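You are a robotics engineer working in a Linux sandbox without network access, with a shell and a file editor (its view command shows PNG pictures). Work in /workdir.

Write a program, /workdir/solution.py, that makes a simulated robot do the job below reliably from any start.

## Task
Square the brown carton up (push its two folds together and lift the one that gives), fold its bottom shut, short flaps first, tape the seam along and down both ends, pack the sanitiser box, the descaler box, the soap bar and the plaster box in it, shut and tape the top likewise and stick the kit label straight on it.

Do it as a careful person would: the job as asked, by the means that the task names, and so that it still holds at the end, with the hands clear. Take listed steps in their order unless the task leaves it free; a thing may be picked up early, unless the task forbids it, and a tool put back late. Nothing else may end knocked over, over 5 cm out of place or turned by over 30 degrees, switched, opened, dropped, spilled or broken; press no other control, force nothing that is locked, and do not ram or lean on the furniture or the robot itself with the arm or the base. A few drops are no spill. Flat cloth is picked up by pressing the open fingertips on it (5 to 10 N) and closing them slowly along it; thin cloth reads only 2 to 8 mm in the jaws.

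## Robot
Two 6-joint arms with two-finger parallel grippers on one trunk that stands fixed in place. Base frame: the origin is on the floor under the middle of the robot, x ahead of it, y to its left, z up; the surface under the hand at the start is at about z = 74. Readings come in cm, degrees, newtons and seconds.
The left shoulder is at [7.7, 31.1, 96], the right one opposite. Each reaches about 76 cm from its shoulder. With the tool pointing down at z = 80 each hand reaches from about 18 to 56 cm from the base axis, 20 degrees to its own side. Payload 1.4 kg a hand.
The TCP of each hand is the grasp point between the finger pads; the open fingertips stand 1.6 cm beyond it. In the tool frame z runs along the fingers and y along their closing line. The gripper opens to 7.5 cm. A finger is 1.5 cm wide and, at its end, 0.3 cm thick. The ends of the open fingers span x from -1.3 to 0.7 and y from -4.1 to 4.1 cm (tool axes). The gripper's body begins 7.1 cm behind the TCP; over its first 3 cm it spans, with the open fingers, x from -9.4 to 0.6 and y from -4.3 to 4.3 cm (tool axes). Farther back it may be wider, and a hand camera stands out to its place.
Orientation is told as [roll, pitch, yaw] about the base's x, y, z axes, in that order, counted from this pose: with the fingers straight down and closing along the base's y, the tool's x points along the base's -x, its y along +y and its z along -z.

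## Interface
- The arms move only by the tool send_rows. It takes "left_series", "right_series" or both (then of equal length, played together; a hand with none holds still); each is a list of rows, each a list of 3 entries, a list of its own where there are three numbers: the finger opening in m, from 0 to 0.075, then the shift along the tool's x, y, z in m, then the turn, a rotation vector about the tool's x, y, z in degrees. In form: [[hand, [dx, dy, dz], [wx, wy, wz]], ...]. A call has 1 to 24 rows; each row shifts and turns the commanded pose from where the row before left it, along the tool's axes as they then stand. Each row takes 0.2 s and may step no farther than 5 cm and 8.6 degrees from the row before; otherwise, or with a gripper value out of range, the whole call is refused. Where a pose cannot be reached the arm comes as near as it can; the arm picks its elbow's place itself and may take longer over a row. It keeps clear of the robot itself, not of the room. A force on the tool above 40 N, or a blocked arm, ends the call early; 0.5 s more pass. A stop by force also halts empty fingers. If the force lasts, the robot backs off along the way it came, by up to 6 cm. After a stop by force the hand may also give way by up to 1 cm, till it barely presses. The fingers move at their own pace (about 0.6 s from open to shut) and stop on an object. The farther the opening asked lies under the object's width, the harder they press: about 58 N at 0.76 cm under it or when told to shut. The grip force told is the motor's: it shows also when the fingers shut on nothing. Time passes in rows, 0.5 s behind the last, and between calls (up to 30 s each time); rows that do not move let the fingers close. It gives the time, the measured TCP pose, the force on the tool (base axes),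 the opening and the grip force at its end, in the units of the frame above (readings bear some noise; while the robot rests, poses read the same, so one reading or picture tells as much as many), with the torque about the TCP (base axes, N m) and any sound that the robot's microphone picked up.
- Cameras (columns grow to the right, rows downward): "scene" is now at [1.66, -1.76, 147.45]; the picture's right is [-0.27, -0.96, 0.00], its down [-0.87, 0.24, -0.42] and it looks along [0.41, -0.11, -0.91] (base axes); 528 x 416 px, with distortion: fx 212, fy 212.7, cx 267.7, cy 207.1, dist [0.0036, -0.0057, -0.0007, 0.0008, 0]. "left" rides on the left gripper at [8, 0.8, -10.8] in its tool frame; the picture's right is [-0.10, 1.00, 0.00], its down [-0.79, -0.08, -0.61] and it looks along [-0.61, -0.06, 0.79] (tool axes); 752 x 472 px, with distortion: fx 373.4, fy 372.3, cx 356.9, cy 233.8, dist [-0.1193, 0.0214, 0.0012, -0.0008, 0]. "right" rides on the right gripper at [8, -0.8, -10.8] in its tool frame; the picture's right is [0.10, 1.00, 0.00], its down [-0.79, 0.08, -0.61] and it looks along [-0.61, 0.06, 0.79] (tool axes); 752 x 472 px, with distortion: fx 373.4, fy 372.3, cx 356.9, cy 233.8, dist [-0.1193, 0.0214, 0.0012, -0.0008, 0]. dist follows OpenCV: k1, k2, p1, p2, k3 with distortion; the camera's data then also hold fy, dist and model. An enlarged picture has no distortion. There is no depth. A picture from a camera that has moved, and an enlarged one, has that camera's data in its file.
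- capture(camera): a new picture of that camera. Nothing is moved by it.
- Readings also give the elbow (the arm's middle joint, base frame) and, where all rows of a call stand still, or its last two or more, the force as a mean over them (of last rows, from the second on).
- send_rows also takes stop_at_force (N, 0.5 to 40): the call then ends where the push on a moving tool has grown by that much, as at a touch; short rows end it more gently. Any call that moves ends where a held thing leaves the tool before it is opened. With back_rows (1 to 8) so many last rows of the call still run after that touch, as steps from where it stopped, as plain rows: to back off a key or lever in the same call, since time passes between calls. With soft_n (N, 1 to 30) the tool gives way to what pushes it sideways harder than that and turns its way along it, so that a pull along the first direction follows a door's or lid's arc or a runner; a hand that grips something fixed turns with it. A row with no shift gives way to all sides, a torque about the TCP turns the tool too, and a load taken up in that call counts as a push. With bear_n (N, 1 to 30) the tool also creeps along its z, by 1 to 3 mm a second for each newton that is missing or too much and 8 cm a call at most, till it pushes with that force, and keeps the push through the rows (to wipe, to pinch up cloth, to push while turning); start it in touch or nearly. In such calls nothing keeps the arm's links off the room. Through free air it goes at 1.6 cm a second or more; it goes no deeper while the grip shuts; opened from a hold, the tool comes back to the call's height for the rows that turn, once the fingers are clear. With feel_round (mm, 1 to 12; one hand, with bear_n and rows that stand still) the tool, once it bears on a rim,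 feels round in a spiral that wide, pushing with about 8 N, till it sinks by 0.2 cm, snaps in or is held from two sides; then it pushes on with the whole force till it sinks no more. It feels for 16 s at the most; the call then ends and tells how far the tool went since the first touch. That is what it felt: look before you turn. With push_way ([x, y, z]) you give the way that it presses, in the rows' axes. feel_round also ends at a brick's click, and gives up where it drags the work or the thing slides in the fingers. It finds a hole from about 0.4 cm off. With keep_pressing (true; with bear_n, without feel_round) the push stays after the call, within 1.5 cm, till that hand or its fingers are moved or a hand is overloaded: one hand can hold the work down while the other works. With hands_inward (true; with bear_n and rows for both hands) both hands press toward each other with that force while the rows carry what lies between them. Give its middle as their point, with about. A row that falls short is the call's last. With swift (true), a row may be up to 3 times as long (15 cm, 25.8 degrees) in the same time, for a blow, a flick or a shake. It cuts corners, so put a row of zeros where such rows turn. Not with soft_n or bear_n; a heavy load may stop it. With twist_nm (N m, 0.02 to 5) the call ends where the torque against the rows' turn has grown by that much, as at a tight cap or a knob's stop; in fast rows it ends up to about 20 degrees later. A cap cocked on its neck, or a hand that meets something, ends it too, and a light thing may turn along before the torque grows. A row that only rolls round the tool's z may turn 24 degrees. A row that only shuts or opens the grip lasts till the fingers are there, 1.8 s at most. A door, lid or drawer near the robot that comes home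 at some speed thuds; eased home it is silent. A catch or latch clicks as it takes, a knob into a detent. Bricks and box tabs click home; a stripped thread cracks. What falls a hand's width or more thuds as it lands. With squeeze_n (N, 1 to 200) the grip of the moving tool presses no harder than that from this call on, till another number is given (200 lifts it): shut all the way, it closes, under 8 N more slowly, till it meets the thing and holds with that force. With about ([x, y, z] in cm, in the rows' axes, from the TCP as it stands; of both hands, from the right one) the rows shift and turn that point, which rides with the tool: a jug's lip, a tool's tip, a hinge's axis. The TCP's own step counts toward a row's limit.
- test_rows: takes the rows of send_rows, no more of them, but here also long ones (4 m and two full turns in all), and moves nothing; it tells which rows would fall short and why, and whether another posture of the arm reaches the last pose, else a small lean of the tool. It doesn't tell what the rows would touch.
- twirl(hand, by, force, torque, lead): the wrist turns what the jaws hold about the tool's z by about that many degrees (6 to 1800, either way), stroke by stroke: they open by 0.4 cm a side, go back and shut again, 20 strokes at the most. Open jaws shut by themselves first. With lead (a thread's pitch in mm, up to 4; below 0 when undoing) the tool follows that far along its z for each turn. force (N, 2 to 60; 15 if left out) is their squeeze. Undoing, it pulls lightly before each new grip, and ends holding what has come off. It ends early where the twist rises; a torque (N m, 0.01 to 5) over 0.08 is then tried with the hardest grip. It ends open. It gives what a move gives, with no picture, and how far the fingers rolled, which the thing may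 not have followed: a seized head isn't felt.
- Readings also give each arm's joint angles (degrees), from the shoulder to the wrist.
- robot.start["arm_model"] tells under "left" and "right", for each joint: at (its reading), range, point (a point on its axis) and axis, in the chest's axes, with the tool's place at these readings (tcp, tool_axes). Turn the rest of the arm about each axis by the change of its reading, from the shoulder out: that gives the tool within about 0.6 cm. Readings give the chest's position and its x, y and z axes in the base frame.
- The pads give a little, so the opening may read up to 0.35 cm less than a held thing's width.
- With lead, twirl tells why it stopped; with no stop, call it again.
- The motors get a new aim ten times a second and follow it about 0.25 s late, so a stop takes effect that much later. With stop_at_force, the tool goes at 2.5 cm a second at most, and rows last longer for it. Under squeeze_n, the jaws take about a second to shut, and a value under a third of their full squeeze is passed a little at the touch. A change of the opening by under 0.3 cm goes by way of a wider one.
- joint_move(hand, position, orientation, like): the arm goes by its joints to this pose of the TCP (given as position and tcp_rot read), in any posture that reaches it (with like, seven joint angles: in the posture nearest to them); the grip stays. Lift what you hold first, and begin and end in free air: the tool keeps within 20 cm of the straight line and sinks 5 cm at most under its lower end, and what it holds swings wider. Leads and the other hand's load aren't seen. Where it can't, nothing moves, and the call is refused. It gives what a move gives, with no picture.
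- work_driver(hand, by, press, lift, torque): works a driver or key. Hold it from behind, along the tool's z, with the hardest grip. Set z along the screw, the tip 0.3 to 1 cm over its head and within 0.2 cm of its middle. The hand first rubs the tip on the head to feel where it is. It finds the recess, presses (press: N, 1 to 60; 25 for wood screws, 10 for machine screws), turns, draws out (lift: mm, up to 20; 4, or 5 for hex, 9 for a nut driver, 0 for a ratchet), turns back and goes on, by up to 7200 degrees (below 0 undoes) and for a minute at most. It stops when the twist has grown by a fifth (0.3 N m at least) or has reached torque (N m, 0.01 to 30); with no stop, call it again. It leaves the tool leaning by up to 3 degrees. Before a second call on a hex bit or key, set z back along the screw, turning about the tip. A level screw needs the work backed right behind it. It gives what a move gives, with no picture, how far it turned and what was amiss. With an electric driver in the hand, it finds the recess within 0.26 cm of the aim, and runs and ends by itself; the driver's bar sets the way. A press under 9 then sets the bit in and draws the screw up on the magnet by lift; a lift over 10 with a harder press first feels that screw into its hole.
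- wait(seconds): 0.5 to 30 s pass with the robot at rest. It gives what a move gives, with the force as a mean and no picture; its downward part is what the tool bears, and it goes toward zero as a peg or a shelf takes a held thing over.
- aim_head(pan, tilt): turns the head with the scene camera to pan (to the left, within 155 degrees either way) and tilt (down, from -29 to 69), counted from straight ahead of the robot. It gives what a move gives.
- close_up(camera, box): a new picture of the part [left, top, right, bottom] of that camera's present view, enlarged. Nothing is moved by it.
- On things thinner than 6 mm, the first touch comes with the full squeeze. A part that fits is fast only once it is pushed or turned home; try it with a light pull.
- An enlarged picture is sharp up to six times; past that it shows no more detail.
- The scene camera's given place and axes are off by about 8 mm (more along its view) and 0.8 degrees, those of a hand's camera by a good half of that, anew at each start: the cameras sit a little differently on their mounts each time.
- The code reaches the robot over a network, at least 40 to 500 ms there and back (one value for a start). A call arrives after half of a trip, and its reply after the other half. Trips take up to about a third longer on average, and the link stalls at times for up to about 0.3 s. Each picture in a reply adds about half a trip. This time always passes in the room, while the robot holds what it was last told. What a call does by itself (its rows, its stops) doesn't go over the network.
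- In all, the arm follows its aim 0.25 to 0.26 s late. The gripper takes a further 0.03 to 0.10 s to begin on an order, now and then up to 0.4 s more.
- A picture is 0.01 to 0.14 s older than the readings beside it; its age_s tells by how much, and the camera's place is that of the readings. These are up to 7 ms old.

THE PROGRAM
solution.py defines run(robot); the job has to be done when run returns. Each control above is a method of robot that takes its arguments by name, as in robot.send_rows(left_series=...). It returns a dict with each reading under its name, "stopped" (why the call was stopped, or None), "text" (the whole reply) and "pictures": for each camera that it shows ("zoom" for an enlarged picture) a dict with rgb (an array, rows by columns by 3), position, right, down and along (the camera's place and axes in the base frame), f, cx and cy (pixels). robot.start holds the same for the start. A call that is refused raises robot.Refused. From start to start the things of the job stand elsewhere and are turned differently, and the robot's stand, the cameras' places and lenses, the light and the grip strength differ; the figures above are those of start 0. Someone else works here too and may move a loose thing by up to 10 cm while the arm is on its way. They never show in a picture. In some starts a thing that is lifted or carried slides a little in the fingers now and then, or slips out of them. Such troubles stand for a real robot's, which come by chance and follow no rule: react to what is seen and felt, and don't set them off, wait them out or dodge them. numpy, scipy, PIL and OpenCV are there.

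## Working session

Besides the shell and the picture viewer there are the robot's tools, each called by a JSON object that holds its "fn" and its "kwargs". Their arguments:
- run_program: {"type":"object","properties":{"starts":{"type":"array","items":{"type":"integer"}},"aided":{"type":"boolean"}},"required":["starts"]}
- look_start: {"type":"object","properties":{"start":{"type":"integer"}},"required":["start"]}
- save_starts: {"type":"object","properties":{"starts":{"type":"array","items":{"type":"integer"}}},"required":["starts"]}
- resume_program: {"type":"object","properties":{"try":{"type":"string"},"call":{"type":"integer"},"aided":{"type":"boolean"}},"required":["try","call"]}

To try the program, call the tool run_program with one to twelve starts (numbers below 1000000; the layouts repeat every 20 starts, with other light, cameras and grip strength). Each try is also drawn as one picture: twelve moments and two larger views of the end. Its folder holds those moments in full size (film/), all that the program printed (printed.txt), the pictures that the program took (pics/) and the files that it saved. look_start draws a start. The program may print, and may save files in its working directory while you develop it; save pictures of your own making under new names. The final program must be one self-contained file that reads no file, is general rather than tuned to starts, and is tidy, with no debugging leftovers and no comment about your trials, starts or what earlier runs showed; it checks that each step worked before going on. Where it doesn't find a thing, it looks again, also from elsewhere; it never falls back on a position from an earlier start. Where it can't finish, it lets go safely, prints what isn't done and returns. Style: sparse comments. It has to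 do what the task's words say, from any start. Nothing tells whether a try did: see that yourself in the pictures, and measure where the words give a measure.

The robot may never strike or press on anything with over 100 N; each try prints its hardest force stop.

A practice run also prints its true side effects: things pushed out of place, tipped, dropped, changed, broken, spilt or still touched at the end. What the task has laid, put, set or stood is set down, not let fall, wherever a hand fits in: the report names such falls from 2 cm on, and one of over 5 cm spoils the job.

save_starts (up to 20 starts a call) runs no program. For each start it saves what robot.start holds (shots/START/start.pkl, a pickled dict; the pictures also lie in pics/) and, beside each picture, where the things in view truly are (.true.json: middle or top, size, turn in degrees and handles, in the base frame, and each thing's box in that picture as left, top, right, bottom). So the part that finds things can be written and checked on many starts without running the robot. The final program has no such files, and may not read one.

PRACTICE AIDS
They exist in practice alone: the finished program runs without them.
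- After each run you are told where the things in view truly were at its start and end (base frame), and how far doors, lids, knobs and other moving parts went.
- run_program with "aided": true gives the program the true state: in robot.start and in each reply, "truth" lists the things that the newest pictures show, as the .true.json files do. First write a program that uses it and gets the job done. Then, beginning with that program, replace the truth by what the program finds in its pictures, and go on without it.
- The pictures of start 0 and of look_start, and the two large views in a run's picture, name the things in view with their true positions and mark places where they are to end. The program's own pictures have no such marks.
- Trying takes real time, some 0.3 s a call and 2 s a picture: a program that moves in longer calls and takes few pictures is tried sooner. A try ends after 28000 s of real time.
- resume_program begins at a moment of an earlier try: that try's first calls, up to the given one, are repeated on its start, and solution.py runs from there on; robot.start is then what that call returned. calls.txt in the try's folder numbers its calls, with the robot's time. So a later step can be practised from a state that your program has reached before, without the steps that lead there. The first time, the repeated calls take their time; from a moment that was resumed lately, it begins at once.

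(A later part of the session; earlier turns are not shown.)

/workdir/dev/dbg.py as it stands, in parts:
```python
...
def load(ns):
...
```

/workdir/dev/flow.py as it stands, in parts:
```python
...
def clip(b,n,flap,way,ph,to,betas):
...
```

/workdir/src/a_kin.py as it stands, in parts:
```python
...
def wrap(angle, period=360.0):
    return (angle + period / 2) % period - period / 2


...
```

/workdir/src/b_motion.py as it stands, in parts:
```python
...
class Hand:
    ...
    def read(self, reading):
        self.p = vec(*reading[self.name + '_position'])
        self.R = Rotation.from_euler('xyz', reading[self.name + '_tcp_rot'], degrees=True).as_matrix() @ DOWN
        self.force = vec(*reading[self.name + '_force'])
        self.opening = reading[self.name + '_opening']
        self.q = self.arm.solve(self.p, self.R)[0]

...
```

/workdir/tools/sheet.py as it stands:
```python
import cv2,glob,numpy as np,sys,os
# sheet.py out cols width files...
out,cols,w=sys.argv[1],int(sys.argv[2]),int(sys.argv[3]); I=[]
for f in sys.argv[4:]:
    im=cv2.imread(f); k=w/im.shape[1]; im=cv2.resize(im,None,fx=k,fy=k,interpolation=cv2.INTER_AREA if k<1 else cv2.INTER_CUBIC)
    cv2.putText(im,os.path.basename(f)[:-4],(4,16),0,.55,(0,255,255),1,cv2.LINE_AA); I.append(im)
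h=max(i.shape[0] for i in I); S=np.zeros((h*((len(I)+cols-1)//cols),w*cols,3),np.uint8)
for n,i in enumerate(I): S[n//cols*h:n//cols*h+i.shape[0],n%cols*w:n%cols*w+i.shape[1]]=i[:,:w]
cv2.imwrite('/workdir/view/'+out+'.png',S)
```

{"fn": "run_program", "kwargs": {"starts": [1,3,5,7,9,11,12,14,15,19], "aided": true}}

```text
start 1: the program ran to its end; ended at 23 s after 20 calls; force stops 0; side effects: none; picture: runs/094_start1/film.png
truly, at the start (base frame, cm): brown carton middle [33.8, -28.3, 74.2], turned -73.0 degrees; sanitiser box middle [33.1, -8.1, 76.6], turned -180.0 degrees; brown carton inside top [29.6, -29.5, 81.3], turned -73.0 degrees; descaler box middle [21.1, -8.7, 76.3], turned -175.0 degrees; soap bar middle [32.7, 0.3, 76.1], turned -180.0 degrees; plaster box middle [20.7, -0.3, 76.2], turned -175.0 degrees; kit label middle [43.7, -1.6, 81.5], turned -97.0 degrees; brown carton back bottom flap middle [29.5, -44.1, 75.1], turned to 0.0 degrees (shut 90.0, open 0.0); stores board middle [26.9, -4.2, 74.4], turned -177.0 degrees; brown carton front bottom flap middle [25.6, -30.7, 74.2], turned to 0.0 degrees (shut 90.0, open 0.0); brown carton back wall middle [37.8, -41.7, 75.1], turned to 178.0 degrees (shut 90.0, open 0.0); brown carton left bottom flap middle [25.1, -27.7, 74.8], turned to 0.0 degrees (shut 90.0, open 0.0); brown carton left wall middle [33.0, -25.4, 74.8], turned to 2.0 degrees (shut 90.0, open 0.0); brown carton back top flap middle [46.1, -39.2, 75.1], turned to 0.0 degrees (shut 90.0, open 0.0); label feeder middle [47.5, -2.1, 77.7], turned -97.0 degrees; brown carton front top flap middle [42.1, -25.8, 74.2], turned to 0.0 degrees (shut 90.0, open 0.0)
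truly, at the end (base frame, cm): brown carton middle [33.8, -28.3, 74.2], turned -73.0 degrees; sanitiser box middle [33.1, -8.1, 76.6], turned -180.0 degrees; brown carton inside top [29.6, -29.5, 81.3], turned -73.0 degrees; descaler box middle [21.1, -8.7, 76.3], turned -175.0 degrees; soap bar middle [32.7, 0.3, 76.1], turned -180.0 degrees; plaster box middle [20.7, -0.3, 76.2], turned -175.0 degrees; kit label middle [43.7, -1.6, 81.5], turned -97.0 degrees; stores board middle [26.9, -4.2, 74.4], turned -177.0 degrees; brown carton left top flap middle [40.9, -23.0, 74.8], turned to 0.0 degrees (shut 90.0, open 0.0); label feeder middle [47.5, -2.1, 77.7], turned -97.0 degrees; brown carton front top flap middle [42.1, -25.8, 74.2], turned to 0.0 degrees (shut 90.0, open 0.0); brown carton left wall middle [33.0, -25.4, 74.8], turned to 2.0 degrees (shut 90.0, open 0.0); brown carton left bottom flap middle [25.1, -27.7, 74.8], turned to 0.0 degrees (shut 90.0, open 0.0); brown carton front bottom flap middle [25.6, -30.7, 74.2], turned to 0.0 degrees (shut 90.0, open 0.0); brown carton back top flap middle [46.1, -39.2, 75.1], turned to 0.0 degrees (shut 90.0, open 0.0); brown carton back wall middle [37.8, -41.7, 75.1], turned to 178.0 degrees (shut 90.0, open 0.0)
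truly, parts that move: brown carton back bottom flap turns from 90 (shut) to 0 (open) degrees: 0 at the start, 0 to 0 on the way, 0 at the end; brown carton front bottom flap turns from 90 (shut) to 0 (open) degrees: 0 at the start, 0 to 0 on the way, 0 at the end; brown carton back wall turns from 90 (shut) to 0 (open) degrees: 178 at the start, 178 to 178 on the way, 178 at the end; brown carton left bottom flap turns from 90 (shut) to 0 (open) degrees: 0 at the start, 0 to 0 on the way, 0 at the end; brown carton left wall turns from 90 (shut) to 0 (open) degrees: 2 at the start, 2 to 2 on the way, 2 at the end; brown carton back top flap turns from 90 (shut) to 0 (open) degrees: 0 at the start, 0 to 0 on the way, 0 at the end; brown carton front top flap turns from 90 (shut) to 0 (open) degrees: 0 at the start, 0 to 0 on the way, 0 at the end; brown carton left top flap turns from 90 (shut) to 0 (open) degrees: 0 at the start, 0 to 0 on the way, 0 at the end

start 3: the program ran to its end; ended at 24 s after 20 calls; force stops 0; side effects: none; picture: runs/094_start3/film.png
truly, at the start (base frame, cm): brown carton middle [54.0, -16.2, 74.2], turned -108.0 degrees; sanitiser box middle [43.9, 6.3, 76.6], turned 93.0 degrees; brown carton inside top [49.8, -14.8, 81.3], turned -108.0 degrees; descaler box middle [42.7, 18.3, 76.3], turned 98.0 degrees; soap bar middle [52.3, 7.2, 76.1], turned 93.0 degrees; plaster box middle [51.1, 19.1, 76.2], turned 98.0 degrees; kit label middle [63.2, 10.0, 81.5], turned -90.0 degrees; brown carton back bottom flap middle [41.5, -26.8, 75.1], turned to 0.0 degrees (shut 90.0, open 0.0); brown carton front bottom flap middle [45.8, -13.5, 74.2], turned to 0.0 degrees (shut 90.0, open 0.0); brown carton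 left bottom flap middle [47.1, -10.8, 74.8], turned to 0.0 degrees (shut 90.0, open 0.0); brown carton back wall middle [49.7, -29.5, 75.1], turned to 178.0 degrees (shut 90.0, open 0.0); brown carton left wall middle [54.9, -13.3, 74.8], turned to 2.0 degrees (shut 90.0, open 0.0); stores board middle [47.5, 12.7, 74.4], turned 96.0 degrees; brown carton left top flap middle [62.8, -15.8, 74.8], turned to 0.0 degrees (shut 90.0, open 0.0); brown carton back top flap middle [57.9, -32.1, 75.1], turned to 0.0 degrees (shut 90.0, open 0.0); brown carton front top flap middle [62.2, -18.8, 74.2], turned to 0.0 degrees (shut 90.0, open 0.0)
truly, at the end (base frame, cm): brown carton middle [54.0, -16.2, 74.2], turned -108.0 degrees; sanitiser box middle [43.9, 6.3, 76.6], turned 93.0 degrees; brown carton inside top [49.8, -14.8, 81.3], turned -108.0 degrees; descaler box middle [42.7, 18.3, 76.3], turned 98.0 degrees; soap bar middle [52.3, 7.2, 76.1], turned 93.0 degrees; plaster box middle [51.1, 19.1, 76.2], turned 98.0 degrees; kit label middle [63.2, 10.0, 81.5], turned -90.0 degrees; stores board middle [47.5, 12.7, 74.4], turned 96.0 degrees; brown carton front bottom flap middle [45.8, -13.5, 74.2], turned to 0.0 degrees (shut 90.0, open 0.0); brown carton left bottom flap middle [47.1, -10.8, 74.8], turned to 0.0 degrees (shut 90.0, open 0.0); brown carton back bottom flap middle [41.5, -26.8, 75.1], turned to 0.0 degrees (shut 90.0, open 0.0); brown carton left wall middle [54.9, -13.3, 74.8], turned to 2.0 degrees (shut 90.0, open 0.0); brown carton back wall middle [49.7, -29.5, 75.1], turned to 178.0 degrees (shut 90.0, open 0.0); brown carton left top flap middle [62.8, -15.8, 74.8], turned to 0.0 degrees (shut 90.0, open 0.0); brown carton front top flap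 middle [62.2, -18.8, 74.2], turned to 0.0 degrees (shut 90.0, open 0.0); brown carton back top flap middle [57.9, -32.1, 75.1], turned to 0.0 degrees (shut 90.0, open 0.0)
truly, parts that move: brown carton back bottom flap turns from 90 (shut) to 0 (open) degrees: 0 at the start, 0 to 0 on the way, 0 at the end; brown carton front bottom flap turns from 90 (shut) to 0 (open) degrees: 0 at the start, 0 to 0 on the way, 0 at the end; brown carton left bottom flap turns from 90 (shut) to 0 (open) degrees: 0 at the start, 0 to 0 on the way, 0 at the end; brown carton back wall turns from 90 (shut) to 0 (open) degrees: 178 at the start, 178 to 178 on the way, 178 at the end; brown carton left wall turns from 90 (shut) to 0 (open) degrees: 2 at the start, 2 to 2 on the way, 2 at the end; brown carton left top flap turns from 90 (shut) to 0 (open) degrees: 0 at the start, 0 to 0 on the way, 0 at the end; brown carton back top flap turns from 90 (shut) to 0 (open) degrees: 0 at the start, 0 to 0 on the way, 0 at the end; brown carton front top flap turns from 90 (shut) to 0 (open) degrees: 0 at the start, 0 to 0 on the way, 0 at the end

start 5: the program ran to its end; ended at 22 s after 20 calls; force stops 0; side effects: none; picture: runs/094_start5/film.png
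truly, at the start (base frame, cm): brown carton middle [31.7, -20.2, 74.2], turned -91.0 degrees; sanitiser box middle [35.6, 24.3, 76.6], turned -90.0 degrees; brown carton inside top [27.3, -20.1, 81.3], turned -91.0 degrees; descaler box middle [36.1, 12.3, 76.3], turned -85.0 degrees; soap bar middle [27.2, 23.9, 76.1], turned -90.0 degrees; plaster box middle [27.7, 11.9, 76.2], turned -85.0 degrees; kit label middle [50.1, 8.5, 81.5], turned -104.0 degrees; brown carton left wall middle [31.8, -17.2, 74.8], turned to 2.0 degrees (shut 90.0, open 0.0); brown carton left top flap middle [40.1, -17.4, 74.8], turned to 0.0 degrees (shut 90.0, open 0.0); brown carton front top flap middle [40.4, -20.4, 74.2], turned to 0.0 degrees (shut 90.0, open 0.0); brown carton left bottom flap middle [23.6, -17.0, 74.8], turned to 0.0 degrees (shut 90.0, open 0.0); brown carton front bottom flap middle [23.1, -20.0, 74.2], turned to 0.0 degrees (shut 90.0, open 0.0); brown carton back wall middle [31.4, -34.2, 75.1], turned to 178.0 degrees (shut 90.0, open 0.0); brown carton back top flap middle [40.0, -34.4, 75.1], turned to 0.0 degrees (shut 90.0, open 0.0); brown carton back bottom flap middle [22.8, -34.0, 75.1], turned to 0.0 degrees (shut 90.0, open 0.0); stores board middle [31.7, 18.1, 74.4], turned -87.0 degrees
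truly, at the end (base frame, cm): brown carton middle [31.7, -20.2, 74.2], turned -91.0 degrees; sanitiser box middle [35.6, 24.3, 76.6], turned -90.0 degrees; brown carton inside top [27.3, -20.1, 81.3], turned -91.0 degrees; descaler box middle [36.1, 12.3, 76.3], turned -85.0 degrees; soap bar middle [27.2, 23.9, 76.1], turned -90.0 degrees; plaster box middle [27.7, 11.9, 76.2], turned -85.0 degrees; kit label middle [50.1, 8.5, 81.5], turned -104.0 degrees; stores board middle [31.7, 18.1, 74.4], turned -87.0 degrees; brown carton left top flap middle [40.1, -17.4, 74.8], turned to 0.0 degrees (shut 90.0, open 0.0); brown carton front top flap middle [40.4, -20.4, 74.2], turned to 0.0 degrees (shut 90.0, open 0.0); brown carton left wall middle [31.8, -17.2, 74.8], turned to 2.0 degrees (shut 90.0, open 0.0); label feeder middle [53.8, 7.6, 77.7], turned -104.0 degrees; brown carton left bottom flap middle [23.6, -17.0, 74.8], turned to 0.0 degrees (shut 90.0, open 0.0); brown carton back top flap middle [40.0, -34.4, 75.1], turned to 0.0 degrees (shut 90.0, open 0.0); brown carton front bottom flap middle [23.1, -20.0, 74.2], turned to 0.0 degrees (shut 90.0, open 0.0); carton leaflet middle [65.9, -24.1, 87.3], turned -101.0 degrees
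truly, parts that move: brown carton left wall turns from 90 (shut) to 0 (open) degrees: 2 at the start, 2 to 2 on the way, 2 at the end; brown carton left top flap turns from 90 (shut) to 0 (open) degrees: 0 at the start, 0 to 0 on the way, 0 at the end; brown carton front top flap turns from 90 (shut) to 0 (open) degrees: 0 at the start, 0 to 0 on the way, 0 at the end; brown carton left bottom flap turns from 90 (shut) to 0 (open) degrees: 0 at the start, 0 to 0 on the way, 0 at the end; brown carton front bottom flap turns from 90 (shut) to 0 (open) degrees: 0 at the start, 0 to 0 on the way, 0 at the end; brown carton back wall turns from 90 (shut) to 0 (open) degrees: 178 at the start, 178 to 178 on the way, 178 at the end; brown carton back top flap turns from 90 (shut) to 0 (open) degrees: 0 at the start, 0 to 0 on the way, 0 at the end; brown carton back bottom flap turns from 90 (shut) to 0 (open) degrees: 0 at the start, 0 to 0 on the way, 0 at the end

start 7: the program crashed; ended at 5 s after 4 calls; force stops 0; side effects: none; picture: runs/094_start7/film.png
truly, at the start (base frame, cm): sanitiser box middle [35.2, 12.0, 76.6], turned -92.0 degrees; brown carton inside top [35.4, -21.4, 81.3], turned -108.0 degrees; descaler box middle [35.2, 0.0, 76.3], turned -88.0 degrees; soap bar middle [26.8, 12.0, 76.1], turned -92.0 degrees; plaster box middle [26.8, 0.0, 76.2], turned -88.0 degrees; kit label middle [48.2, 5.0, 81.5], turned -90.0 degrees; brown carton back bottom flap middle [27.0, -33.4, 75.1], turned to 0.0 degrees (shut 90.0, open 0.0); brown carton front bottom flap middle [31.4, -20.1, 74.2], turned to 0.0 degrees (shut 90.0, open 0.0); brown carton left bottom flap middle [32.8, -17.4, 74.8], turned to 0.0 degrees (shut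 90.0, open 0.0); brown carton back wall middle [35.2, -36.1, 75.1], turned to 178.0 degrees (shut 90.0, open 0.0); brown carton left wall middle [40.6, -19.9, 74.8], turned to 2.0 degrees (shut 90.0, open 0.0); brown carton back top flap middle [43.4, -38.8, 75.1], turned to 0.0 degrees (shut 90.0, open 0.0); brown carton front top flap middle [47.8, -25.5, 74.2], turned to 0.0 degrees (shut 90.0, open 0.0); brown carton left top flap middle [48.4, -22.5, 74.8], turned to 0.0 degrees (shut 90.0, open 0.0); folded teal t-shirt middle [53.4, 62.8, 76.9], turned -89.0 degrees; folded teal t-shirt middle [54.1, 63.1, 74.9], turned -91.0 degrees
truly, at the end (base frame, cm): sanitiser box middle [35.2, 12.0, 76.6], turned -92.0 degrees; brown carton inside top [35.4, -21.4, 81.3], turned -108.0 degrees; descaler box middle [35.2, 0.0, 76.3], turned -88.0 degrees; soap bar middle [26.8, 12.0, 76.1], turned -92.0 degrees; plaster box middle [26.8, 0.0, 76.2], turned -88.0 degrees; kit label middle [48.2, 5.0, 81.5], turned -90.0 degrees; brown carton right bottom flap middle [26.5, -36.4, 74.4], turned to -0.0 degrees (shut 90.0, open 0.0); brown carton back bottom flap middle [27.0, -33.4, 75.1], turned to 0.0 degrees (shut 90.0, open 0.0); brown carton right wall middle [34.3, -39.0, 74.4], turned to 2.0 degrees (shut 90.0, open 0.0); red tape gun middle [39.0, -57.5, 76.9], turned 0.0 degrees; brown carton back wall middle [35.2, -36.1, 75.1], turned to 178.0 degrees (shut 90.0, open 0.0); brown carton back top flap middle [43.4, -38.8, 75.1], turned to 0.0 degrees (shut 90.0, open 0.0); folded teal t-shirt middle [53.4, 62.8, 76.9], turned -89.0 degrees; brown carton front bottom flap middle [31.4, -20.1, 74.2], turned to 0.0 degrees (shut 90.0, open 0.0); folded teal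 t-shirt middle [54.1, 63.1, 74.9], turned -91.0 degrees; brown carton left bottom flap middle [32.8, -17.4, 74.8], turned to 0.0 degrees (shut 90.0, open 0.0)
truly, parts that move: brown carton back bottom flap turns from 90 (shut) to 0 (open) degrees: 0 at the start, 0 to 0 on the way, 0 at the end; brown carton front bottom flap turns from 90 (shut) to 0 (open) degrees: 0 at the start, 0 to 0 on the way, 0 at the end; brown carton left bottom flap turns from 90 (shut) to 0 (open) degrees: 0 at the start, 0 to 0 on the way, 0 at the end; brown carton back wall turns from 90 (shut) to 0 (open) degrees: 178 at the start, 178 to 178 on the way, 178 at the end; brown carton left wall turns from 90 (shut) to 0 (open) degrees: 2 at the start, 2 to 2 on the way, 2 at the end; brown carton back top flap turns from 90 (shut) to 0 (open) degrees: 0 at the start, 0 to 0 on the way, 0 at the end; brown carton front top flap turns from 90 (shut) to 0 (open) degrees: 0 at the start, 0 to 0 on the way, 0 at the end; brown carton left top flap turns from 90 (shut) to 0 (open) degrees: 0 at the start, 0 to 0 on the way, 0 at the end
Traceback (most recent call last):
  File "solution.py", line 12, in run
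    try: globals()[name](b)
         ~~~~~~~~~~~~~~~^^^
  File "<string>", line 11, in collect
  File "<string>", line 3, in see_flat
KeyError: 'C'

start 9: the program ran to its end; ended at 30 s after 20 calls; force stops 0; side effects: none; picture: runs/094_start9/film.png
truly, at the start (base frame, cm): brown carton middle [53.8, -18.7, 74.2], turned -66.0 degrees; sanitiser box middle [49.6, 14.8, 76.6], turned -93.0 degrees; brown carton inside top [49.7, -20.5, 81.3], turned -66.0 degrees; descaler box middle [49.5, 2.8, 76.3], turned -88.0 degrees; soap bar middle [41.2, 14.8, 76.1], turned -93.0 degrees; plaster box middle [41.1, 2.8, 76.2], turned -88.0 degrees; kit label middle [61.4, 13.7, 81.5], turned -101.0 degrees; brown carton left bottom flap middle [45.0, -19.3, 74.8], turned to 0.0 degrees (shut 90.0, open 0.0); brown carton front bottom flap middle [45.9, -22.2, 74.2], turned to 0.0 degrees (shut 90.0, open 0.0); brown carton left wall middle [52.5, -15.9, 74.8], turned to 2.0 degrees (shut 90.0, open 0.0); brown carton back bottom flap middle [51.7, -35.0, 75.1], turned to 0.0 degrees (shut 90.0, open 0.0); brown carton left top flap middle [60.0, -12.5, 74.8], turned to 0.0 degrees (shut 90.0, open 0.0); brown carton front top flap middle [61.6, -15.1, 74.2], turned to 0.0 degrees (shut 90.0, open 0.0); brown carton back wall middle [59.5, -31.4, 75.1], turned to 178.0 degrees (shut 90.0, open 0.0); stores board middle [45.3, 8.8, 74.4], turned -90.0 degrees; brown carton back top flap middle [67.4, -27.8, 75.1], turned to 0.0 degrees (shut 90.0, open 0.0)
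truly, at the end (base frame, cm): brown carton middle [53.8, -18.7, 74.2], turned -66.0 degrees; sanitiser box middle [49.6, 14.8, 76.6], turned -93.0 degrees; descaler box middle [49.5, 2.8, 76.3], turned -88.0 degrees; soap bar middle [41.2, 14.8, 76.1], turned -93.0 degrees; plaster box middle [41.1, 2.8, 76.2], turned -88.0 degrees; kit label middle [61.4, 13.7, 81.5], turned -101.0 degrees; stores board middle [45.3, 8.8, 74.4], turned -90.0 degrees; brown carton left bottom flap middle [45.0, -19.3, 74.8], turned to 0.0 degrees (shut 90.0, open 0.0); brown carton front bottom flap middle [45.9, -22.2, 74.2], turned to 0.0 degrees (shut 90.0, open 0.0); brown carton left wall middle [52.5, -15.9, 74.8], turned to 2.0 degrees (shut 90.0, open 0.0); brown carton left top flap middle [60.0, -12.5, 74.8], turned to 0.0 degrees (shut 90.0, open 0.0); brown carton front top flap middle [61.6, -15.1, 74.2], turned to 0.0 degrees (shut 90.0, open 0.0); brown carton back bottom flap middle [51.7, -35.0, 75.1], turned to 0.0 degrees (shut 90.0, open 0.0); brown carton back wall middle [59.5, -31.4, 75.1], turned to 178.0 degrees (shut 90.0, open 0.0); label feeder middle [65.1, 13.0, 77.7], turned -101.0 degrees; brown carton back top flap middle [67.4, -27.8, 75.1], turned to 0.0 degrees (shut 90.0, open 0.0)
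truly, parts that move: brown carton left bottom flap turns from 90 (shut) to 0 (open) degrees: 0 at the start, 0 to 0 on the way, 0 at the end; brown carton front bottom flap turns from 90 (shut) to 0 (open) degrees: 0 at the start, 0 to 0 on the way, 0 at the end; brown carton left wall turns from 90 (shut) to 0 (open) degrees: 2 at the start, 2 to 2 on the way, 2 at the end; brown carton back bottom flap turns from 90 (shut) to 0 (open) degrees: 0 at the start, 0 to 0 on the way, 0 at the end; brown carton left top flap turns from 90 (shut) to 0 (open) degrees: 0 at the start, 0 to 0 on the way, 0 at the end; brown carton front top flap turns from 90 (shut) to 0 (open) degrees: 0 at the start, 0 to 0 on the way, 0 at the end; brown carton back wall turns from 90 (shut) to 0 (open) degrees: 178 at the start, 178 to 178 on the way, 178 at the end; brown carton back top flap turns from 90 (shut) to 0 (open) degrees: 0 at the start, 0 to 0 on the way, 0 at the end

start 11: the program ran to its end; ended at 23 s after 20 calls; force stops 0; side effects: none; picture: runs/094_start11/film.png
truly, at the start (base frame, cm): brown carton middle [37.9, -6.0, 74.2], turned -119.0 degrees; sanitiser box middle [28.7, 29.1, 76.6], turned 93.0 degrees; brown carton inside top [34.0, -3.8, 81.3], turned -119.0 degrees; descaler box middle [27.7, 41.1, 76.3], turned 97.0 degrees; soap bar middle [37.1, 29.8, 76.1], turned 93.0 degrees; plaster box middle [36.1, 41.8, 76.2], turned 97.0 degrees; kit label middle [49.7, 19.1, 81.5], turned -107.0 degrees; brown carton front bottom flap middle [30.3, -1.9, 74.2], turned to 0.0 degrees (shut 90.0, open 0.0); brown carton left bottom flap middle [32.1, 0.6, 74.8], turned to 0.0 degrees (shut 90.0, open 0.0); brown carton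 back bottom flap middle [23.6, -14.1, 75.1], turned to 0.0 degrees (shut 90.0, open 0.0); brown carton left wall middle [39.4, -3.3, 74.8], turned to 2.0 degrees (shut 90.0, open 0.0); brown carton back wall middle [31.2, -18.3, 75.1], turned to 178.0 degrees (shut 90.0, open 0.0); stores board middle [32.4, 35.4, 74.4], turned 95.0 degrees; brown carton left top flap middle [46.6, -7.3, 74.8], turned to 0.0 degrees (shut 90.0, open 0.0); brown carton front top flap middle [45.5, -10.1, 74.2], turned to 0.0 degrees (shut 90.0, open 0.0); brown carton back top flap middle [38.8, -22.4, 75.1], turned to 0.0 degrees (shut 90.0, open 0.0)
truly, at the end (base frame, cm): brown carton middle [37.9, -6.0, 74.2], turned -119.0 degrees; sanitiser box middle [28.7, 29.1, 76.6], turned 93.0 degrees; brown carton inside top [34.0, -3.8, 81.3], turned -119.0 degrees; descaler box middle [27.7, 41.1, 76.3], turned 97.0 degrees; soap bar middle [37.1, 29.8, 76.1], turned 93.0 degrees; plaster box middle [36.1, 41.8, 76.2], turned 97.0 degrees; kit label middle [49.7, 19.1, 81.5], turned -107.0 degrees; brown carton left bottom flap middle [32.1, 0.6, 74.8], turned to 0.0 degrees (shut 90.0, open 0.0); brown carton front bottom flap middle [30.3, -1.9, 74.2], turned to 0.0 degrees (shut 90.0, open 0.0); brown carton back top flap middle [38.8, -22.4, 75.1], turned to 0.0 degrees (shut 90.0, open 0.0); brown carton left wall middle [39.4, -3.3, 74.8], turned to 2.0 degrees (shut 90.0, open 0.0); brown carton front top flap middle [45.5, -10.1, 74.2], turned to 0.0 degrees (shut 90.0, open 0.0); brown carton left top flap middle [46.6, -7.3, 74.8], turned to 0.0 degrees (shut 90.0, open 0.0); brown carton back wall middle [31.2, -18.3, 75.1], turned to 178.0 degrees (shut 90.0, open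 0.0); label feeder middle [53.3, 18.0, 77.7], turned -107.0 degrees; brown carton back bottom flap middle [23.6, -14.1, 75.1], turned to 0.0 degrees (shut 90.0, open 0.0)
truly, parts that move: brown carton front bottom flap turns from 90 (shut) to 0 (open) degrees: 0 at the start, 0 to 0 on the way, 0 at the end; brown carton left bottom flap turns from 90 (shut) to 0 (open) degrees: 0 at the start, 0 to 0 on the way, 0 at the end; brown carton back bottom flap turns from 90 (shut) to 0 (open) degrees: 0 at the start, 0 to 0 on the way, 0 at the end; brown carton left wall turns from 90 (shut) to 0 (open) degrees: 2 at the start, 2 to 2 on the way, 2 at the end; brown carton back wall turns from 90 (shut) to 0 (open) degrees: 178 at the start, 178 to 178 on the way, 178 at the end; brown carton left top flap turns from 90 (shut) to 0 (open) degrees: 0 at the start, 0 to 0 on the way, 0 at the end; brown carton front top flap turns from 90 (shut) to 0 (open) degrees: 0 at the start, 0 to 0 on the way, 0 at the end; brown carton back top flap turns from 90 (shut) to 0 (open) degrees: 0 at the start, 0 to 0 on the way, 0 at the end

start 12: the program ran to its end; ended at 32 s after 20 calls; force stops 0; side effects: none; picture: runs/094_start12/film.png
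truly, at the start (base frame, cm): brown carton middle [48.1, -23.1, 74.2], turned -109.0 degrees; sanitiser box middle [49.6, 8.3, 76.6], turned -92.0 degrees; brown carton inside top [43.9, -21.6, 81.3], turned -109.0 degrees; descaler box middle [49.6, -3.7, 76.3], turned -88.0 degrees; soap bar middle [41.2, 8.3, 76.1], turned -92.0 degrees; plaster box middle [41.2, -3.7, 76.2], turned -88.0 degrees; kit label middle [58.9, 4.6, 81.5], turned -85.0 degrees; brown carton left bottom flap middle [41.3, -17.5, 74.8], turned to 0.0 degrees (shut 90.0, open 0.0); brown carton front bottom flap middle [39.9, -20.2, 74.2], turned to 0.0 degrees (shut 90.0, open 0.0); brown carton back bottom flap middle [35.3, -33.4, 75.1], turned to 0.0 degrees (shut 90.0, open 0.0); brown carton left wall middle [49.1, -20.2, 74.8], turned to 2.0 degrees (shut 90.0, open 0.0); stores board middle [45.4, 2.3, 74.4], turned -90.0 degrees; brown carton right bottom flap middle [34.6, -36.4, 74.4], turned to -0.0 degrees (shut 90.0, open 0.0); brown carton back wall middle [43.4, -36.3, 75.1], turned to 178.0 degrees (shut 90.0, open 0.0); brown carton left top flap middle [56.8, -23.0, 74.8], turned to 0.0 degrees (shut 90.0, open 0.0); brown carton front top flap middle [56.2, -26.0, 74.2], turned to 0.0 degrees (shut 90.0, open 0.0)
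truly, at the end (base frame, cm): brown carton middle [48.1, -23.1, 74.2], turned -109.0 degrees; sanitiser box middle [49.6, 8.3, 76.6], turned -92.0 degrees; brown carton inside top [43.9, -21.6, 81.3], turned -109.0 degrees; descaler box middle [49.6, -3.7, 76.3], turned -88.0 degrees; soap bar middle [41.2, 8.3, 76.1], turned -92.0 degrees; plaster box middle [41.2, -3.7, 76.2], turned -88.0 degrees; kit label middle [58.9, 4.6, 81.5], turned -85.0 degrees; brown carton left bottom flap middle [41.3, -17.5, 74.8], turned to 0.0 degrees (shut 90.0, open 0.0); stores board middle [45.4, 2.3, 74.4], turned -90.0 degrees; brown carton front bottom flap middle [39.9, -20.2, 74.2], turned to 0.0 degrees (shut 90.0, open 0.0); brown carton left wall middle [49.1, -20.2, 74.8], turned to 2.0 degrees (shut 90.0, open 0.0); brown carton left top flap middle [56.8, -23.0, 74.8], turned to 0.0 degrees (shut 90.0, open 0.0); brown carton front top flap middle [56.2, -26.0, 74.2], turned to 0.0 degrees (shut 90.0, open 0.0); brown carton back bottom flap middle [35.3, -33.4, 75.1], turned to 0.0 degrees (shut 90.0, open 0.0); brown carton back wall middle [43.4, -36.3, 75.1], turned to 178.0 degrees (shut 90.0, open 0.0); brown carton right bottom flap middle [34.6, -36.4, 74.4], turned to -0.0 degrees (shut 90.0, open 0.0)
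truly, parts that move: brown carton left bottom flap turns from 90 (shut) to 0 (open) degrees: 0 at the start, 0 to 0 on the way, 0 at the end; brown carton front bottom flap turns from 90 (shut) to 0 (open) degrees: 0 at the start, 0 to 0 on the way, 0 at the end; brown carton back bottom flap turns from 90 (shut) to 0 (open) degrees: 0 at the start, 0 to 0 on the way, 0 at the end; brown carton left wall turns from 90 (shut) to 0 (open) degrees: 2 at the start, 2 to 2 on the way, 2 at the end; brown carton right bottom flap turns from 90 (shut) to 0 (open) degrees: -0 at the start, -0 to -0 on the way, -0 at the end; brown carton back wall turns from 90 (shut) to 0 (open) degrees: 178 at the start, 178 to 178 on the way, 178 at the end; brown carton left top flap turns from 90 (shut) to 0 (open) degrees: 0 at the start, 0 to 0 on the way, 0 at the end; brown carton front top flap turns from 90 (shut) to 0 (open) degrees: 0 at the start, 0 to 0 on the way, 0 at the end

start 14: the program ran to its end; ended at 24 s after 20 calls; force stops 0; side effects: none; picture: runs/094_start14/film.png
truly, at the start (base frame, cm): brown carton middle [32.9, -14.1, 74.2], turned -75.0 degrees; sanitiser box middle [34.7, 23.1, 76.6], turned -106.0 degrees; brown carton inside top [28.6, -15.3, 81.3], turned -75.0 degrees; descaler box middle [32.0, 11.4, 76.3], turned -101.0 degrees; soap bar middle [26.6, 25.0, 76.1], turned -106.0 degrees; plaster box middle [23.8, 13.3, 76.2], turned -101.0 degrees; kit label middle [49.9, 9.4, 81.5], turned -56.0 degrees; stores board middle [29.3, 18.2, 74.4], turned -103.0 degrees; brown carton left bottom flap middle [24.2, -13.3, 74.8], turned to 0.0 degrees (shut 90.0, open 0.0); brown carton left wall middle [32.1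, -11.2, 74.8], turned to 2.0 degrees (shut 90.0, open 0.0); brown carton front bottom flap middle [24.6, -16.3, 74.2], turned to 0.0 degrees (shut 90.0, open 0.0); label feeder middle [53.1, 11.5, 77.7], turned -56.0 degrees; brown carton left top flap middle [40.1, -9.1, 74.8], turned to 0.0 degrees (shut 90.0, open 0.0); brown carton front top flap middle [41.2, -11.9, 74.2], turned to 0.0 degrees (shut 90.0, open 0.0); brown carton back bottom flap middle [28.2, -29.9, 75.1], turned to 0.0 degrees (shut 90.0, open 0.0); brown carton back wall middle [36.5, -27.6, 75.1], turned to 178.0 degrees (shut 90.0, open 0.0)
truly, at the end (base frame, cm): brown carton middle [32.9, -14.1, 74.2], turned -75.0 degrees; sanitiser box middle [34.7, 23.1, 76.6], turned -106.0 degrees; brown carton inside top [28.6, -15.3, 81.3], turned -75.0 degrees; descaler box middle [32.0, 11.4, 76.3], turned -101.0 degrees; soap bar middle [26.6, 25.0, 76.1], turned -106.0 degrees; plaster box middle [23.8, 13.3, 76.2], turned -101.0 degrees; kit label middle [49.9, 9.4, 81.5], turned -56.0 degrees; stores board middle [29.3, 18.2, 74.4], turned -103.0 degrees; brown carton front top flap middle [41.2, -11.9, 74.2], turned to 0.0 degrees (shut 90.0, open 0.0); brown carton left top flap middle [40.1, -9.1, 74.8], turned to 0.0 degrees (shut 90.0, open 0.0); brown carton left wall middle [32.1, -11.2, 74.8], turned to 2.0 degrees (shut 90.0, open 0.0); brown carton back top flap middle [44.9, -25.4, 75.1], turned to 0.0 degrees (shut 90.0, open 0.0); label feeder middle [53.1, 11.5, 77.7], turned -56.0 degrees; brown carton back wall middle [36.5, -27.6, 75.1], turned to 178.0 degrees (shut 90.0, open 0.0); brown carton left bottom flap middle [24.2, -13.3, 74.8], turned to 0.0 degrees (shut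 90.0, open 0.0); brown carton front bottom flap middle [24.6, -16.3, 74.2], turned to 0.0 degrees (shut 90.0, open 0.0)
truly, parts that move: brown carton left bottom flap turns from 90 (shut) to 0 (open) degrees: 0 at the start, 0 to 0 on the way, 0 at the end; brown carton left wall turns from 90 (shut) to 0 (open) degrees: 2 at the start, 2 to 2 on the way, 2 at the end; brown carton front bottom flap turns from 90 (shut) to 0 (open) degrees: 0 at the start, 0 to 0 on the way, 0 at the end; brown carton left top flap turns from 90 (shut) to 0 (open) degrees: 0 at the start, 0 to 0 on the way, 0 at the end; brown carton front top flap turns from 90 (shut) to 0 (open) degrees: 0 at the start, 0 to 0 on the way, 0 at the end; brown carton back bottom flap turns from 90 (shut) to 0 (open) degrees: 0 at the start, 0 to 0 on the way, 0 at the end; brown carton back wall turns from 90 (shut) to 0 (open) degrees: 178 at the start, 178 to 178 on the way, 178 at the end; brown carton back top flap turns from 90 (shut) to 0 (open) degrees: 0 at the start, 0 to 0 on the way, 0 at the end

start 15: the program ran to its end; ended at 24 s after 20 calls; force stops 0; side effects: none; picture: runs/094_start15/film.png
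truly, at the start (base frame, cm): brown carton middle [36.4, -11.2, 74.2], turned 14.0 degrees; sanitiser box middle [38.1, 30.1, 76.6], turned -95.0 degrees; brown carton inside top [37.5, -15.5, 81.3], turned 14.0 degrees; descaler box middle [37.6, 18.1, 76.3], turned -90.0 degrees; soap bar middle [29.7, 30.4, 76.1], turned -95.0 degrees; plaster box middle [29.2, 18.5, 76.2], turned -90.0 degrees; kit label middle [56.6, 21.0, 81.5], turned -119.0 degrees; stores board middle [33.6, 24.3, 74.4], turned -92.0 degrees; brown carton left top flap middle [31.5, -4.0, 74.8], turned to 0.0 degrees (shut 90.0, open 0.0); brown carton left wall middle [33.5, -11.9, 74.8], turned to 2.0 degrees (shut 90.0, open 0.0); brown carton front top flap middle [34.3, -2.8, 74.2], turned to 0.0 degrees (shut 90.0, open 0.0); brown carton left bottom flap middle [35.5, -19.9, 74.8], turned to 0.0 degrees (shut 90.0, open 0.0); brown carton front bottom flap middle [38.5, -19.6, 74.2], turned to 0.0 degrees (shut 90.0, open 0.0); brown carton back top flap middle [47.8, 0.6, 75.1], turned to 0.0 degrees (shut 90.0, open 0.0); label feeder middle [59.9, 19.1, 77.7], turned -119.0 degrees; brown carton right top flap middle [50.9, 1.0, 74.4], turned to -0.0 degrees (shut 90.0, open 0.0)
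truly, at the end (base frame, cm): brown carton middle [36.4, -11.2, 74.2], turned 14.0 degrees; sanitiser box middle [38.1, 30.1, 76.6], turned -95.0 degrees; brown carton inside top [37.5, -15.5, 81.3], turned 14.0 degrees; descaler box middle [37.6, 18.1, 76.3], turned -90.0 degrees; soap bar middle [29.7, 30.4, 76.1], turned -95.0 degrees; plaster box middle [29.2, 18.5, 76.2], turned -90.0 degrees; kit label middle [56.6, 21.0, 81.5], turned -119.0 degrees; stores board middle [33.6, 24.3, 74.4], turned -92.0 degrees; brown carton front top flap middle [34.3, -2.8, 74.2], turned to 0.0 degrees (shut 90.0, open 0.0); brown carton front bottom flap middle [38.5, -19.6, 74.2], turned to 0.0 degrees (shut 90.0, open 0.0); brown carton left bottom flap middle [35.5, -19.9, 74.8], turned to 0.0 degrees (shut 90.0, open 0.0); brown carton left wall middle [33.5, -11.9, 74.8], turned to 2.0 degrees (shut 90.0, open 0.0); brown carton left top flap middle [31.5, -4.0, 74.8], turned to 0.0 degrees (shut 90.0, open 0.0); brown carton back bottom flap middle [52.1, -16.1, 75.1], turned to 0.0 degrees (shut 90.0, open 0.0); brown carton back wall middle [50.0, -7.8, 75.1], turned to 178.0 degrees (shut 90.0, open 0.0); brown carton back top flap middle [47.8, 0.6, 75.1], turned to 0.0 degrees (shut 90.0, open 0.0)
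truly, parts that move: brown carton left top flap turns from 90 (shut) to 0 (open) degrees: 0 at the start, 0 to 0 on the way, 0 at the end; brown carton left wall turns from 90 (shut) to 0 (open) degrees: 2 at the start, 2 to 2 on the way, 2 at the end; brown carton front top flap turns from 90 (shut) to 0 (open) degrees: 0 at the start, 0 to 0 on the way, 0 at the end; brown carton left bottom flap turns from 90 (shut) to 0 (open) degrees: 0 at the start, 0 to 0 on the way, 0 at the end; brown carton front bottom flap turns from 90 (shut) to 0 (open) degrees: 0 at the start, 0 to 0 on the way, 0 at the end; brown carton back top flap turns from 90 (shut) to 0 (open) degrees: 0 at the start, 0 to 0 on the way, 0 at the end; brown carton right top flap turns from 90 (shut) to 0 (open) degrees: -0 at the start, -0 to -0 on the way, -0 at the end; brown carton back bottom flap turns from 90 (shut) to 0 (open) degrees: 0 at the start, 0 to 0 on the way, 0 at the end

start 19: the program ran to its end; ended at 22 s after 20 calls; force stops 0; side effects: none; picture: runs/094_start19/film.png
truly, at the start (base frame, cm): brown carton middle [31.4, -13.4, 74.2], turned 8.0 degrees; sanitiser box middle [36.9, 28.2, 76.6], turned -108.0 degrees; brown carton inside top [32.0, -17.8, 81.3], turned 8.0 degrees; descaler box middle [33.7, 16.6, 76.3], turned -103.0 degrees; soap bar middle [28.9, 30.4, 76.1], turned -108.0 degrees; plaster box middle [25.6, 18.9, 76.2], turned -103.0 degrees; kit label middle [47.7, 10.9, 81.5], turned -99.0 degrees; brown carton left wall middle [28.4, -13.8, 74.8], turned to 2.0 degrees (shut 90.0, open 0.0); brown carton left top flap middle [27.3, -5.7, 74.8], turned to 0.0 degrees (shut 90.0, open 0.0); brown carton left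 bottom flap middle [29.5, -22.0, 74.8], turned to 0.0 degrees (shut 90.0, open 0.0); brown carton front top flap middle [30.2, -4.9, 74.2], turned to 0.0 degrees (shut 90.0, open 0.0); brown carton front bottom flap middle [32.6, -22.0, 74.2], turned to 0.0 degrees (shut 90.0, open 0.0); brown carton back wall middle [45.2, -11.5, 75.1], turned to 178.0 degrees (shut 90.0, open 0.0); brown carton back top flap middle [44.0, -2.9, 75.1], turned to 0.0 degrees (shut 90.0, open 0.0); brown carton back bottom flap middle [46.4, -20.0, 75.1], turned to 0.0 degrees (shut 90.0, open 0.0); brown carton right top flap middle [47.1, -2.9, 74.4], turned to -0.0 degrees (shut 90.0, open 0.0)
truly, at the end (base frame, cm): brown carton middle [31.4, -13.4, 74.2], turned 8.0 degrees; sanitiser box middle [36.9, 28.2, 76.6], turned -108.0 degrees; brown carton inside top [32.0, -17.8, 81.3], turned 8.0 degrees; descaler box middle [33.7, 16.6, 76.3], turned -103.0 degrees; soap bar middle [28.9, 30.4, 76.1], turned -108.0 degrees; plaster box middle [25.6, 18.9, 76.2], turned -103.0 degrees; kit label middle [47.7, 10.9, 81.5], turned -99.0 degrees; stores board middle [31.3, 23.5, 74.4], turned -106.0 degrees; brown carton back wall middle [45.2, -11.5, 75.1], turned to 178.0 degrees (shut 90.0, open 0.0); brown carton back bottom flap middle [46.4, -20.0, 75.1], turned to 0.0 degrees (shut 90.0, open 0.0); label feeder middle [51.5, 10.3, 77.7], turned -99.0 degrees; brown carton front top flap middle [30.2, -4.9, 74.2], turned to 0.0 degrees (shut 90.0, open 0.0); brown carton back top flap middle [44.0, -2.9, 75.1], turned to 0.0 degrees (shut 90.0, open 0.0); brown carton left top flap middle [27.3, -5.7, 74.8], turned to 0.0 degrees (shut 90.0, open 0.0); brown carton front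 bottom flap middle [32.6, -22.0, 74.2], turned to 0.0 degrees (shut 90.0, open 0.0); brown carton left wall middle [28.4, -13.8, 74.8], turned to 2.0 degrees (shut 90.0, open 0.0)
truly, parts that move: brown carton left wall turns from 90 (shut) to 0 (open) degrees: 2 at the start, 2 to 2 on the way, 2 at the end; brown carton left top flap turns from 90 (shut) to 0 (open) degrees: 0 at the start, 0 to 0 on the way, 0 at the end; brown carton left bottom flap turns from 90 (shut) to 0 (open) degrees: 0 at the start, 0 to 0 on the way, 0 at the end; brown carton front top flap turns from 90 (shut) to 0 (open) degrees: 0 at the start, 0 to 0 on the way, 0 at the end; brown carton front bottom flap turns from 90 (shut) to 0 (open) degrees: 0 at the start, 0 to 0 on the way, 0 at the end; brown carton back wall turns from 90 (shut) to 0 (open) degrees: 178 at the start, 178 to 178 on the way, 178 at the end; brown carton back top flap turns from 90 (shut) to 0 (open) degrees: 0 at the start, 0 to 0 on the way, 0 at the end; brown carton back bottom flap turns from 90 (shut) to 0 (open) degrees: 0 at the start, 0 to 0 on the way, 0 at the end
```

```bash
cd /workdir; ls -d runs/*|tail -10; python3 tools/sheet.py a 5 300 $(ls runs/*_start11/pics/*.png | tail -14) $(ls runs/*_start12/pics/*.png | tail -14 | head -6)
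```

```text
runs/094_start1
runs/094_start11
runs/094_start12
runs/094_start14
runs/094_start15
runs/094_start19
runs/094_start3
runs/094_start5
runs/094_start7
runs/094_start9
```

View /workdir/view/a.png

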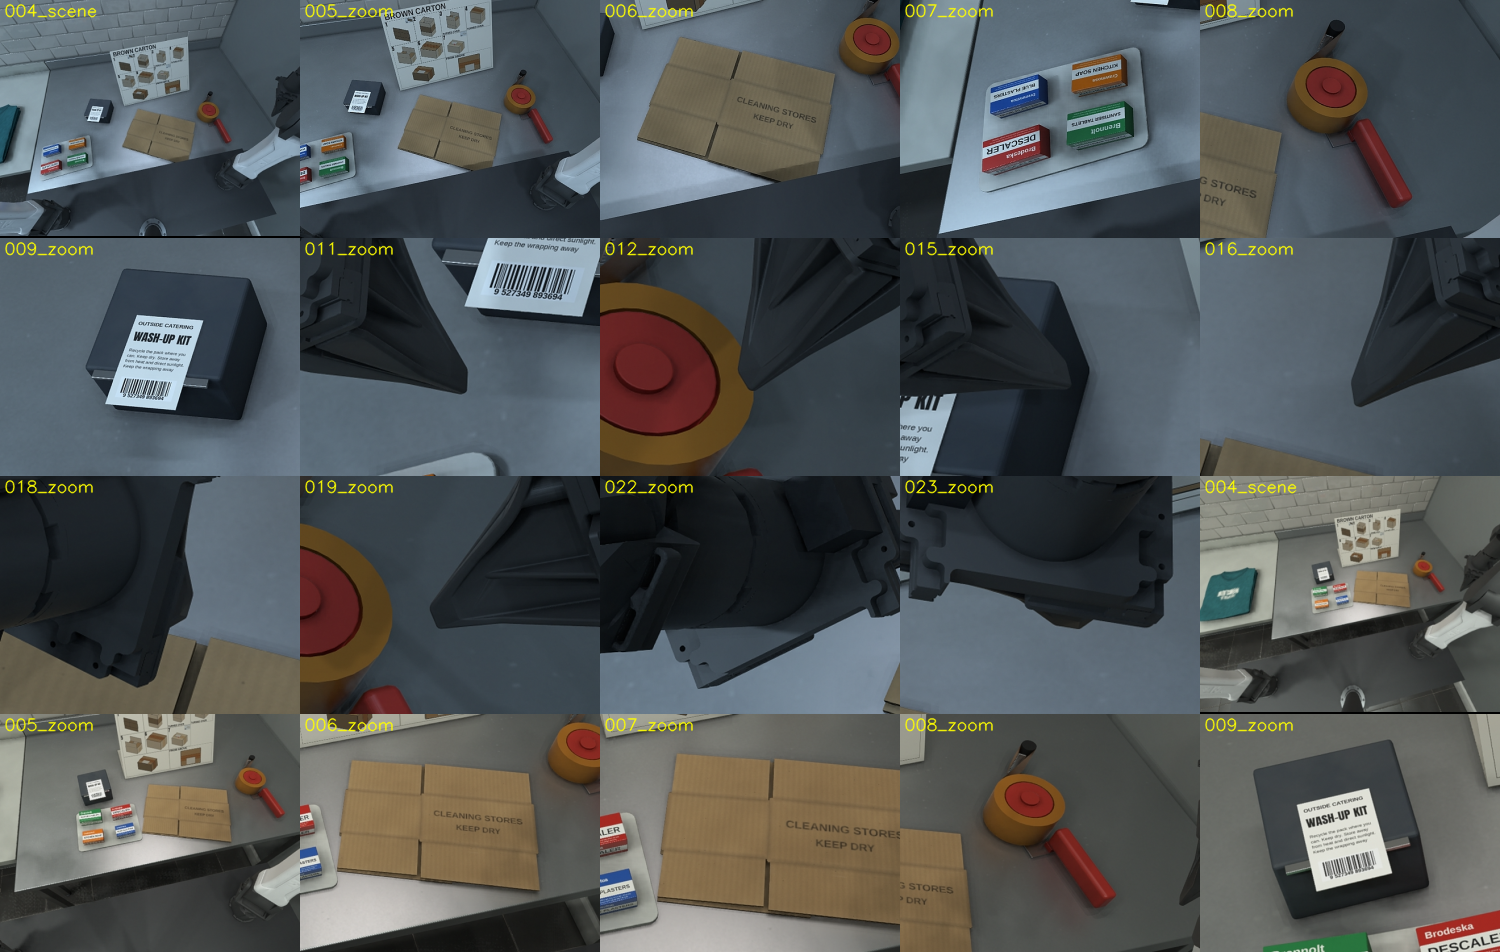

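```bash
cd /workdir
cat > dev/off.py <<'EOF'
# offline helpers: exec(open('dev/off.py').read())
import sys,os,glob,pickle,json,time
for f in sorted(glob.glob('/workdir/src/*.py')): exec(compile(open(f).read(),f,'exec'))
np.set_printoptions(precision=2,suppress=True,linewidth=170)
def datas():
    for f in sorted(glob.glob('/workdir/runs/094_*/data.pkl')): yield f.split('start')[1].split('/')[0],pickle.load(open(f,'rb'))
def show(ims,cols,w=None,name='a'):
    ims=[i if i.ndim==3 else np.dstack([i]*3) for i in ims]; ims=[i if i.dtype==np.uint8 else (np.clip(i,0,1)*255).astype(np.uint8) for i in ims]
    w=w or 1400//cols; ims=[cv2.resize(i,(w,w*i.shape[0]//i.shape[1]),interpolation=cv2.INTER_AREA) for i in ims]; h=max(i.shape[0] for i in ims)
    S=np.zeros((h*((len(ims)+cols-1)//cols),w*cols,3),np.uint8)
    for n,i in enumerate(ims): S[n//cols*h:n//cols*h+i.shape[0],n%cols*w:n%cols*w+w]=i
    cv2.imwrite(f'/workdir/view/{name}.png',S[...,::-1])
EOF
python3 - <<'EOF'
exec(open('/workdir/dev/off.py').read())
for k,D in datas():
    s=D['scene']['rgb'].reshape(-1,3).astype(float); s=s[(s.min(1)>50)&(s.max(1)<245)]; wb=np.median(s/s.mean(1,keepdims=True),0); lum=np.median(s.mean(1))
    out=[]
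    for key,hue in (('flat',32),('gun',0),('gun',33),('board',0),('board',28),('board',140),('board',220)):
        h=cv2.cvtColor((D[key]['rgb']/wb/255).astype(np.float32),cv2.COLOR_RGB2HSV).reshape(-1,3)
        m=(abs(wrap(h[:,0]-hue))<(14 if hue<50 else 30))&(h[:,1]>(.25 if key=='flat' else .58))
        out.append('%3.0f %.2f %.2f'%(np.median(hue+wrap(h[m,0]-hue)),*np.median(h[m,1:],0)))
    print(k.rjust(2),wb,round(lum),' | '.join(out))
T=D['truth']
for k in T:
    if k in('red tape gun','label feeder','kit label','carton leaflet','stores board','C','left wall','back bottom flap','soap bar'): print(T[k])
for k,D in datas():
    if 'carton leaflet' in D['truth']: print(k,D['truth']['carton leaflet'])
print(sorted({n for k,D in datas() for n in D['truth']}))
EOF
```

```text
 1 [0.94 1.   1.07] 112  31 0.41 0.50 |   2 0.73 0.50 |  30 0.74 0.48 |  -0 0.58 0.45 |  30 0.76 0.37 | 139 0.59 0.44 | nan nan nan
11 [0.87 1.02 1.12] 103  31 0.41 0.48 |   2 0.72 0.46 |  30 0.73 0.42 |   1 0.70 0.54 |  25 0.85 0.57 | 142 0.64 0.32 | 219 0.78 0.37
12 [1.   1.03 0.97] 104  31 0.42 0.53 |   3 0.74 0.47 |  30 0.75 0.40 |   3 0.78 0.64 |  34 0.66 0.16 | nan nan nan | 221 0.72 0.58
14 [0.97 1.03 1.  ] 130  32 0.42 0.56 |   3 0.72 0.64 |  31 0.72 0.63 |   2 0.68 0.57 |  24 0.77 0.73 | 139 0.63 0.38 | 221 0.66 0.56
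15 [0.97 1.02 1.01] 103  31 0.42 0.54 |   3 0.73 0.47 |  30 0.74 0.49 |   2 0.75 0.55 |  23 0.77 0.67 | 139 0.61 0.37 | 221 0.69 0.51
19 [0.96 1.01 1.03] 94  31 0.42 0.44 |   3 0.73 0.40 |  30 0.75 0.40 |   2 0.74 0.48 |  25 0.80 0.61 | 140 0.63 0.31 | 220 0.73 0.47
 3 [1.02 1.03 0.95] 111  31 0.42 0.54 |   3 0.73 0.57 |  30 0.74 0.43 |   0 1.00 0.02 |  33 0.87 0.11 | 134 0.61 0.32 | nan nan nan
 5 [1.01 1.   0.99] 106  32 0.41 0.52 |   3 0.73 0.50 |  30 0.72 0.45 |   2 0.75 0.58 |  24 0.76 0.76 | 139 0.62 0.36 | 222 0.67 0.49
 9 [0.94 1.01 1.04] 112  31 0.42 0.63 |   3 0.73 0.53 |  30 0.73 0.45 |   2 0.78 0.69 |  33 0.77 0.11 | nan nan nan | 221 0.71 0.62
{'name': 'brown carton', 'centre': [53.8, -18.7, 74.2], 'size': [20.0, 10.1, 0.4], 'yaw': -66.0, 'tilt': 0, 'foot_top_z': [74.0, 74.3]}
{'name': 'soap bar', 'centre': [41.2, 14.8, 76.1], 'size': [7.5, 4.6, 2.6], 'yaw': -93.0, 'tilt': 0, 'foot_top_z': [74.8, 77.4]}
{'name': 'kit label', 'centre': [61.4, 13.7, 81.5], 'size': [6.0, 9.0, 0.0], 'yaw': -101.0, 'tilt': 0, 'foot_top_z': [81.4, 81.6]}
{'name': 'brown carton back bottom flap', 'centre': [51.7, -35.0, 75.1], 'handles': [[50.5, -39.0, 75.1]], 'moves': 'turns', 'axis': [0.41, -0.91, 0.0], 'pivot': [54.9, -33.5, 75.1], 'now': 0.0, 'shut_open': [90.0, 0.0]}
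{'name': 'red tape gun', 'centre': [54.0, -57.2, 76.9], 'size': [30.7, 12.5, 5.8], 'yaw': 1.0, 'tilt': 0, 'foot_top_z': [74.0, 79.8], 'handles': [[44.7, -59.2, 76.9]]}
['C', 'back bottom flap', 'back top flap', 'back wall', 'descaler box', 'folded teal t-shirt', 'front bottom flap', 'inside', 'kit label', 'left bottom flap', 'left wall', 'plaster box', 'red tape gun', 'right bottom flap', 'sanitiser box', 'soap bar', 'stores board']
numpy/_core/fromnumeric.py:3860: RuntimeWarning: Mean of empty slice.
  return _methods._mean(a, axis=axis, dtype=dtype,
numpy/_core/_methods.py:144: RuntimeWarning: invalid value encountered in divide
  ret = ret.dtype.type(ret / rcount)
numpy/_core/_methods.py:136: RuntimeWarning: invalid value encountered in divide
  ret = um.true_divide(
```

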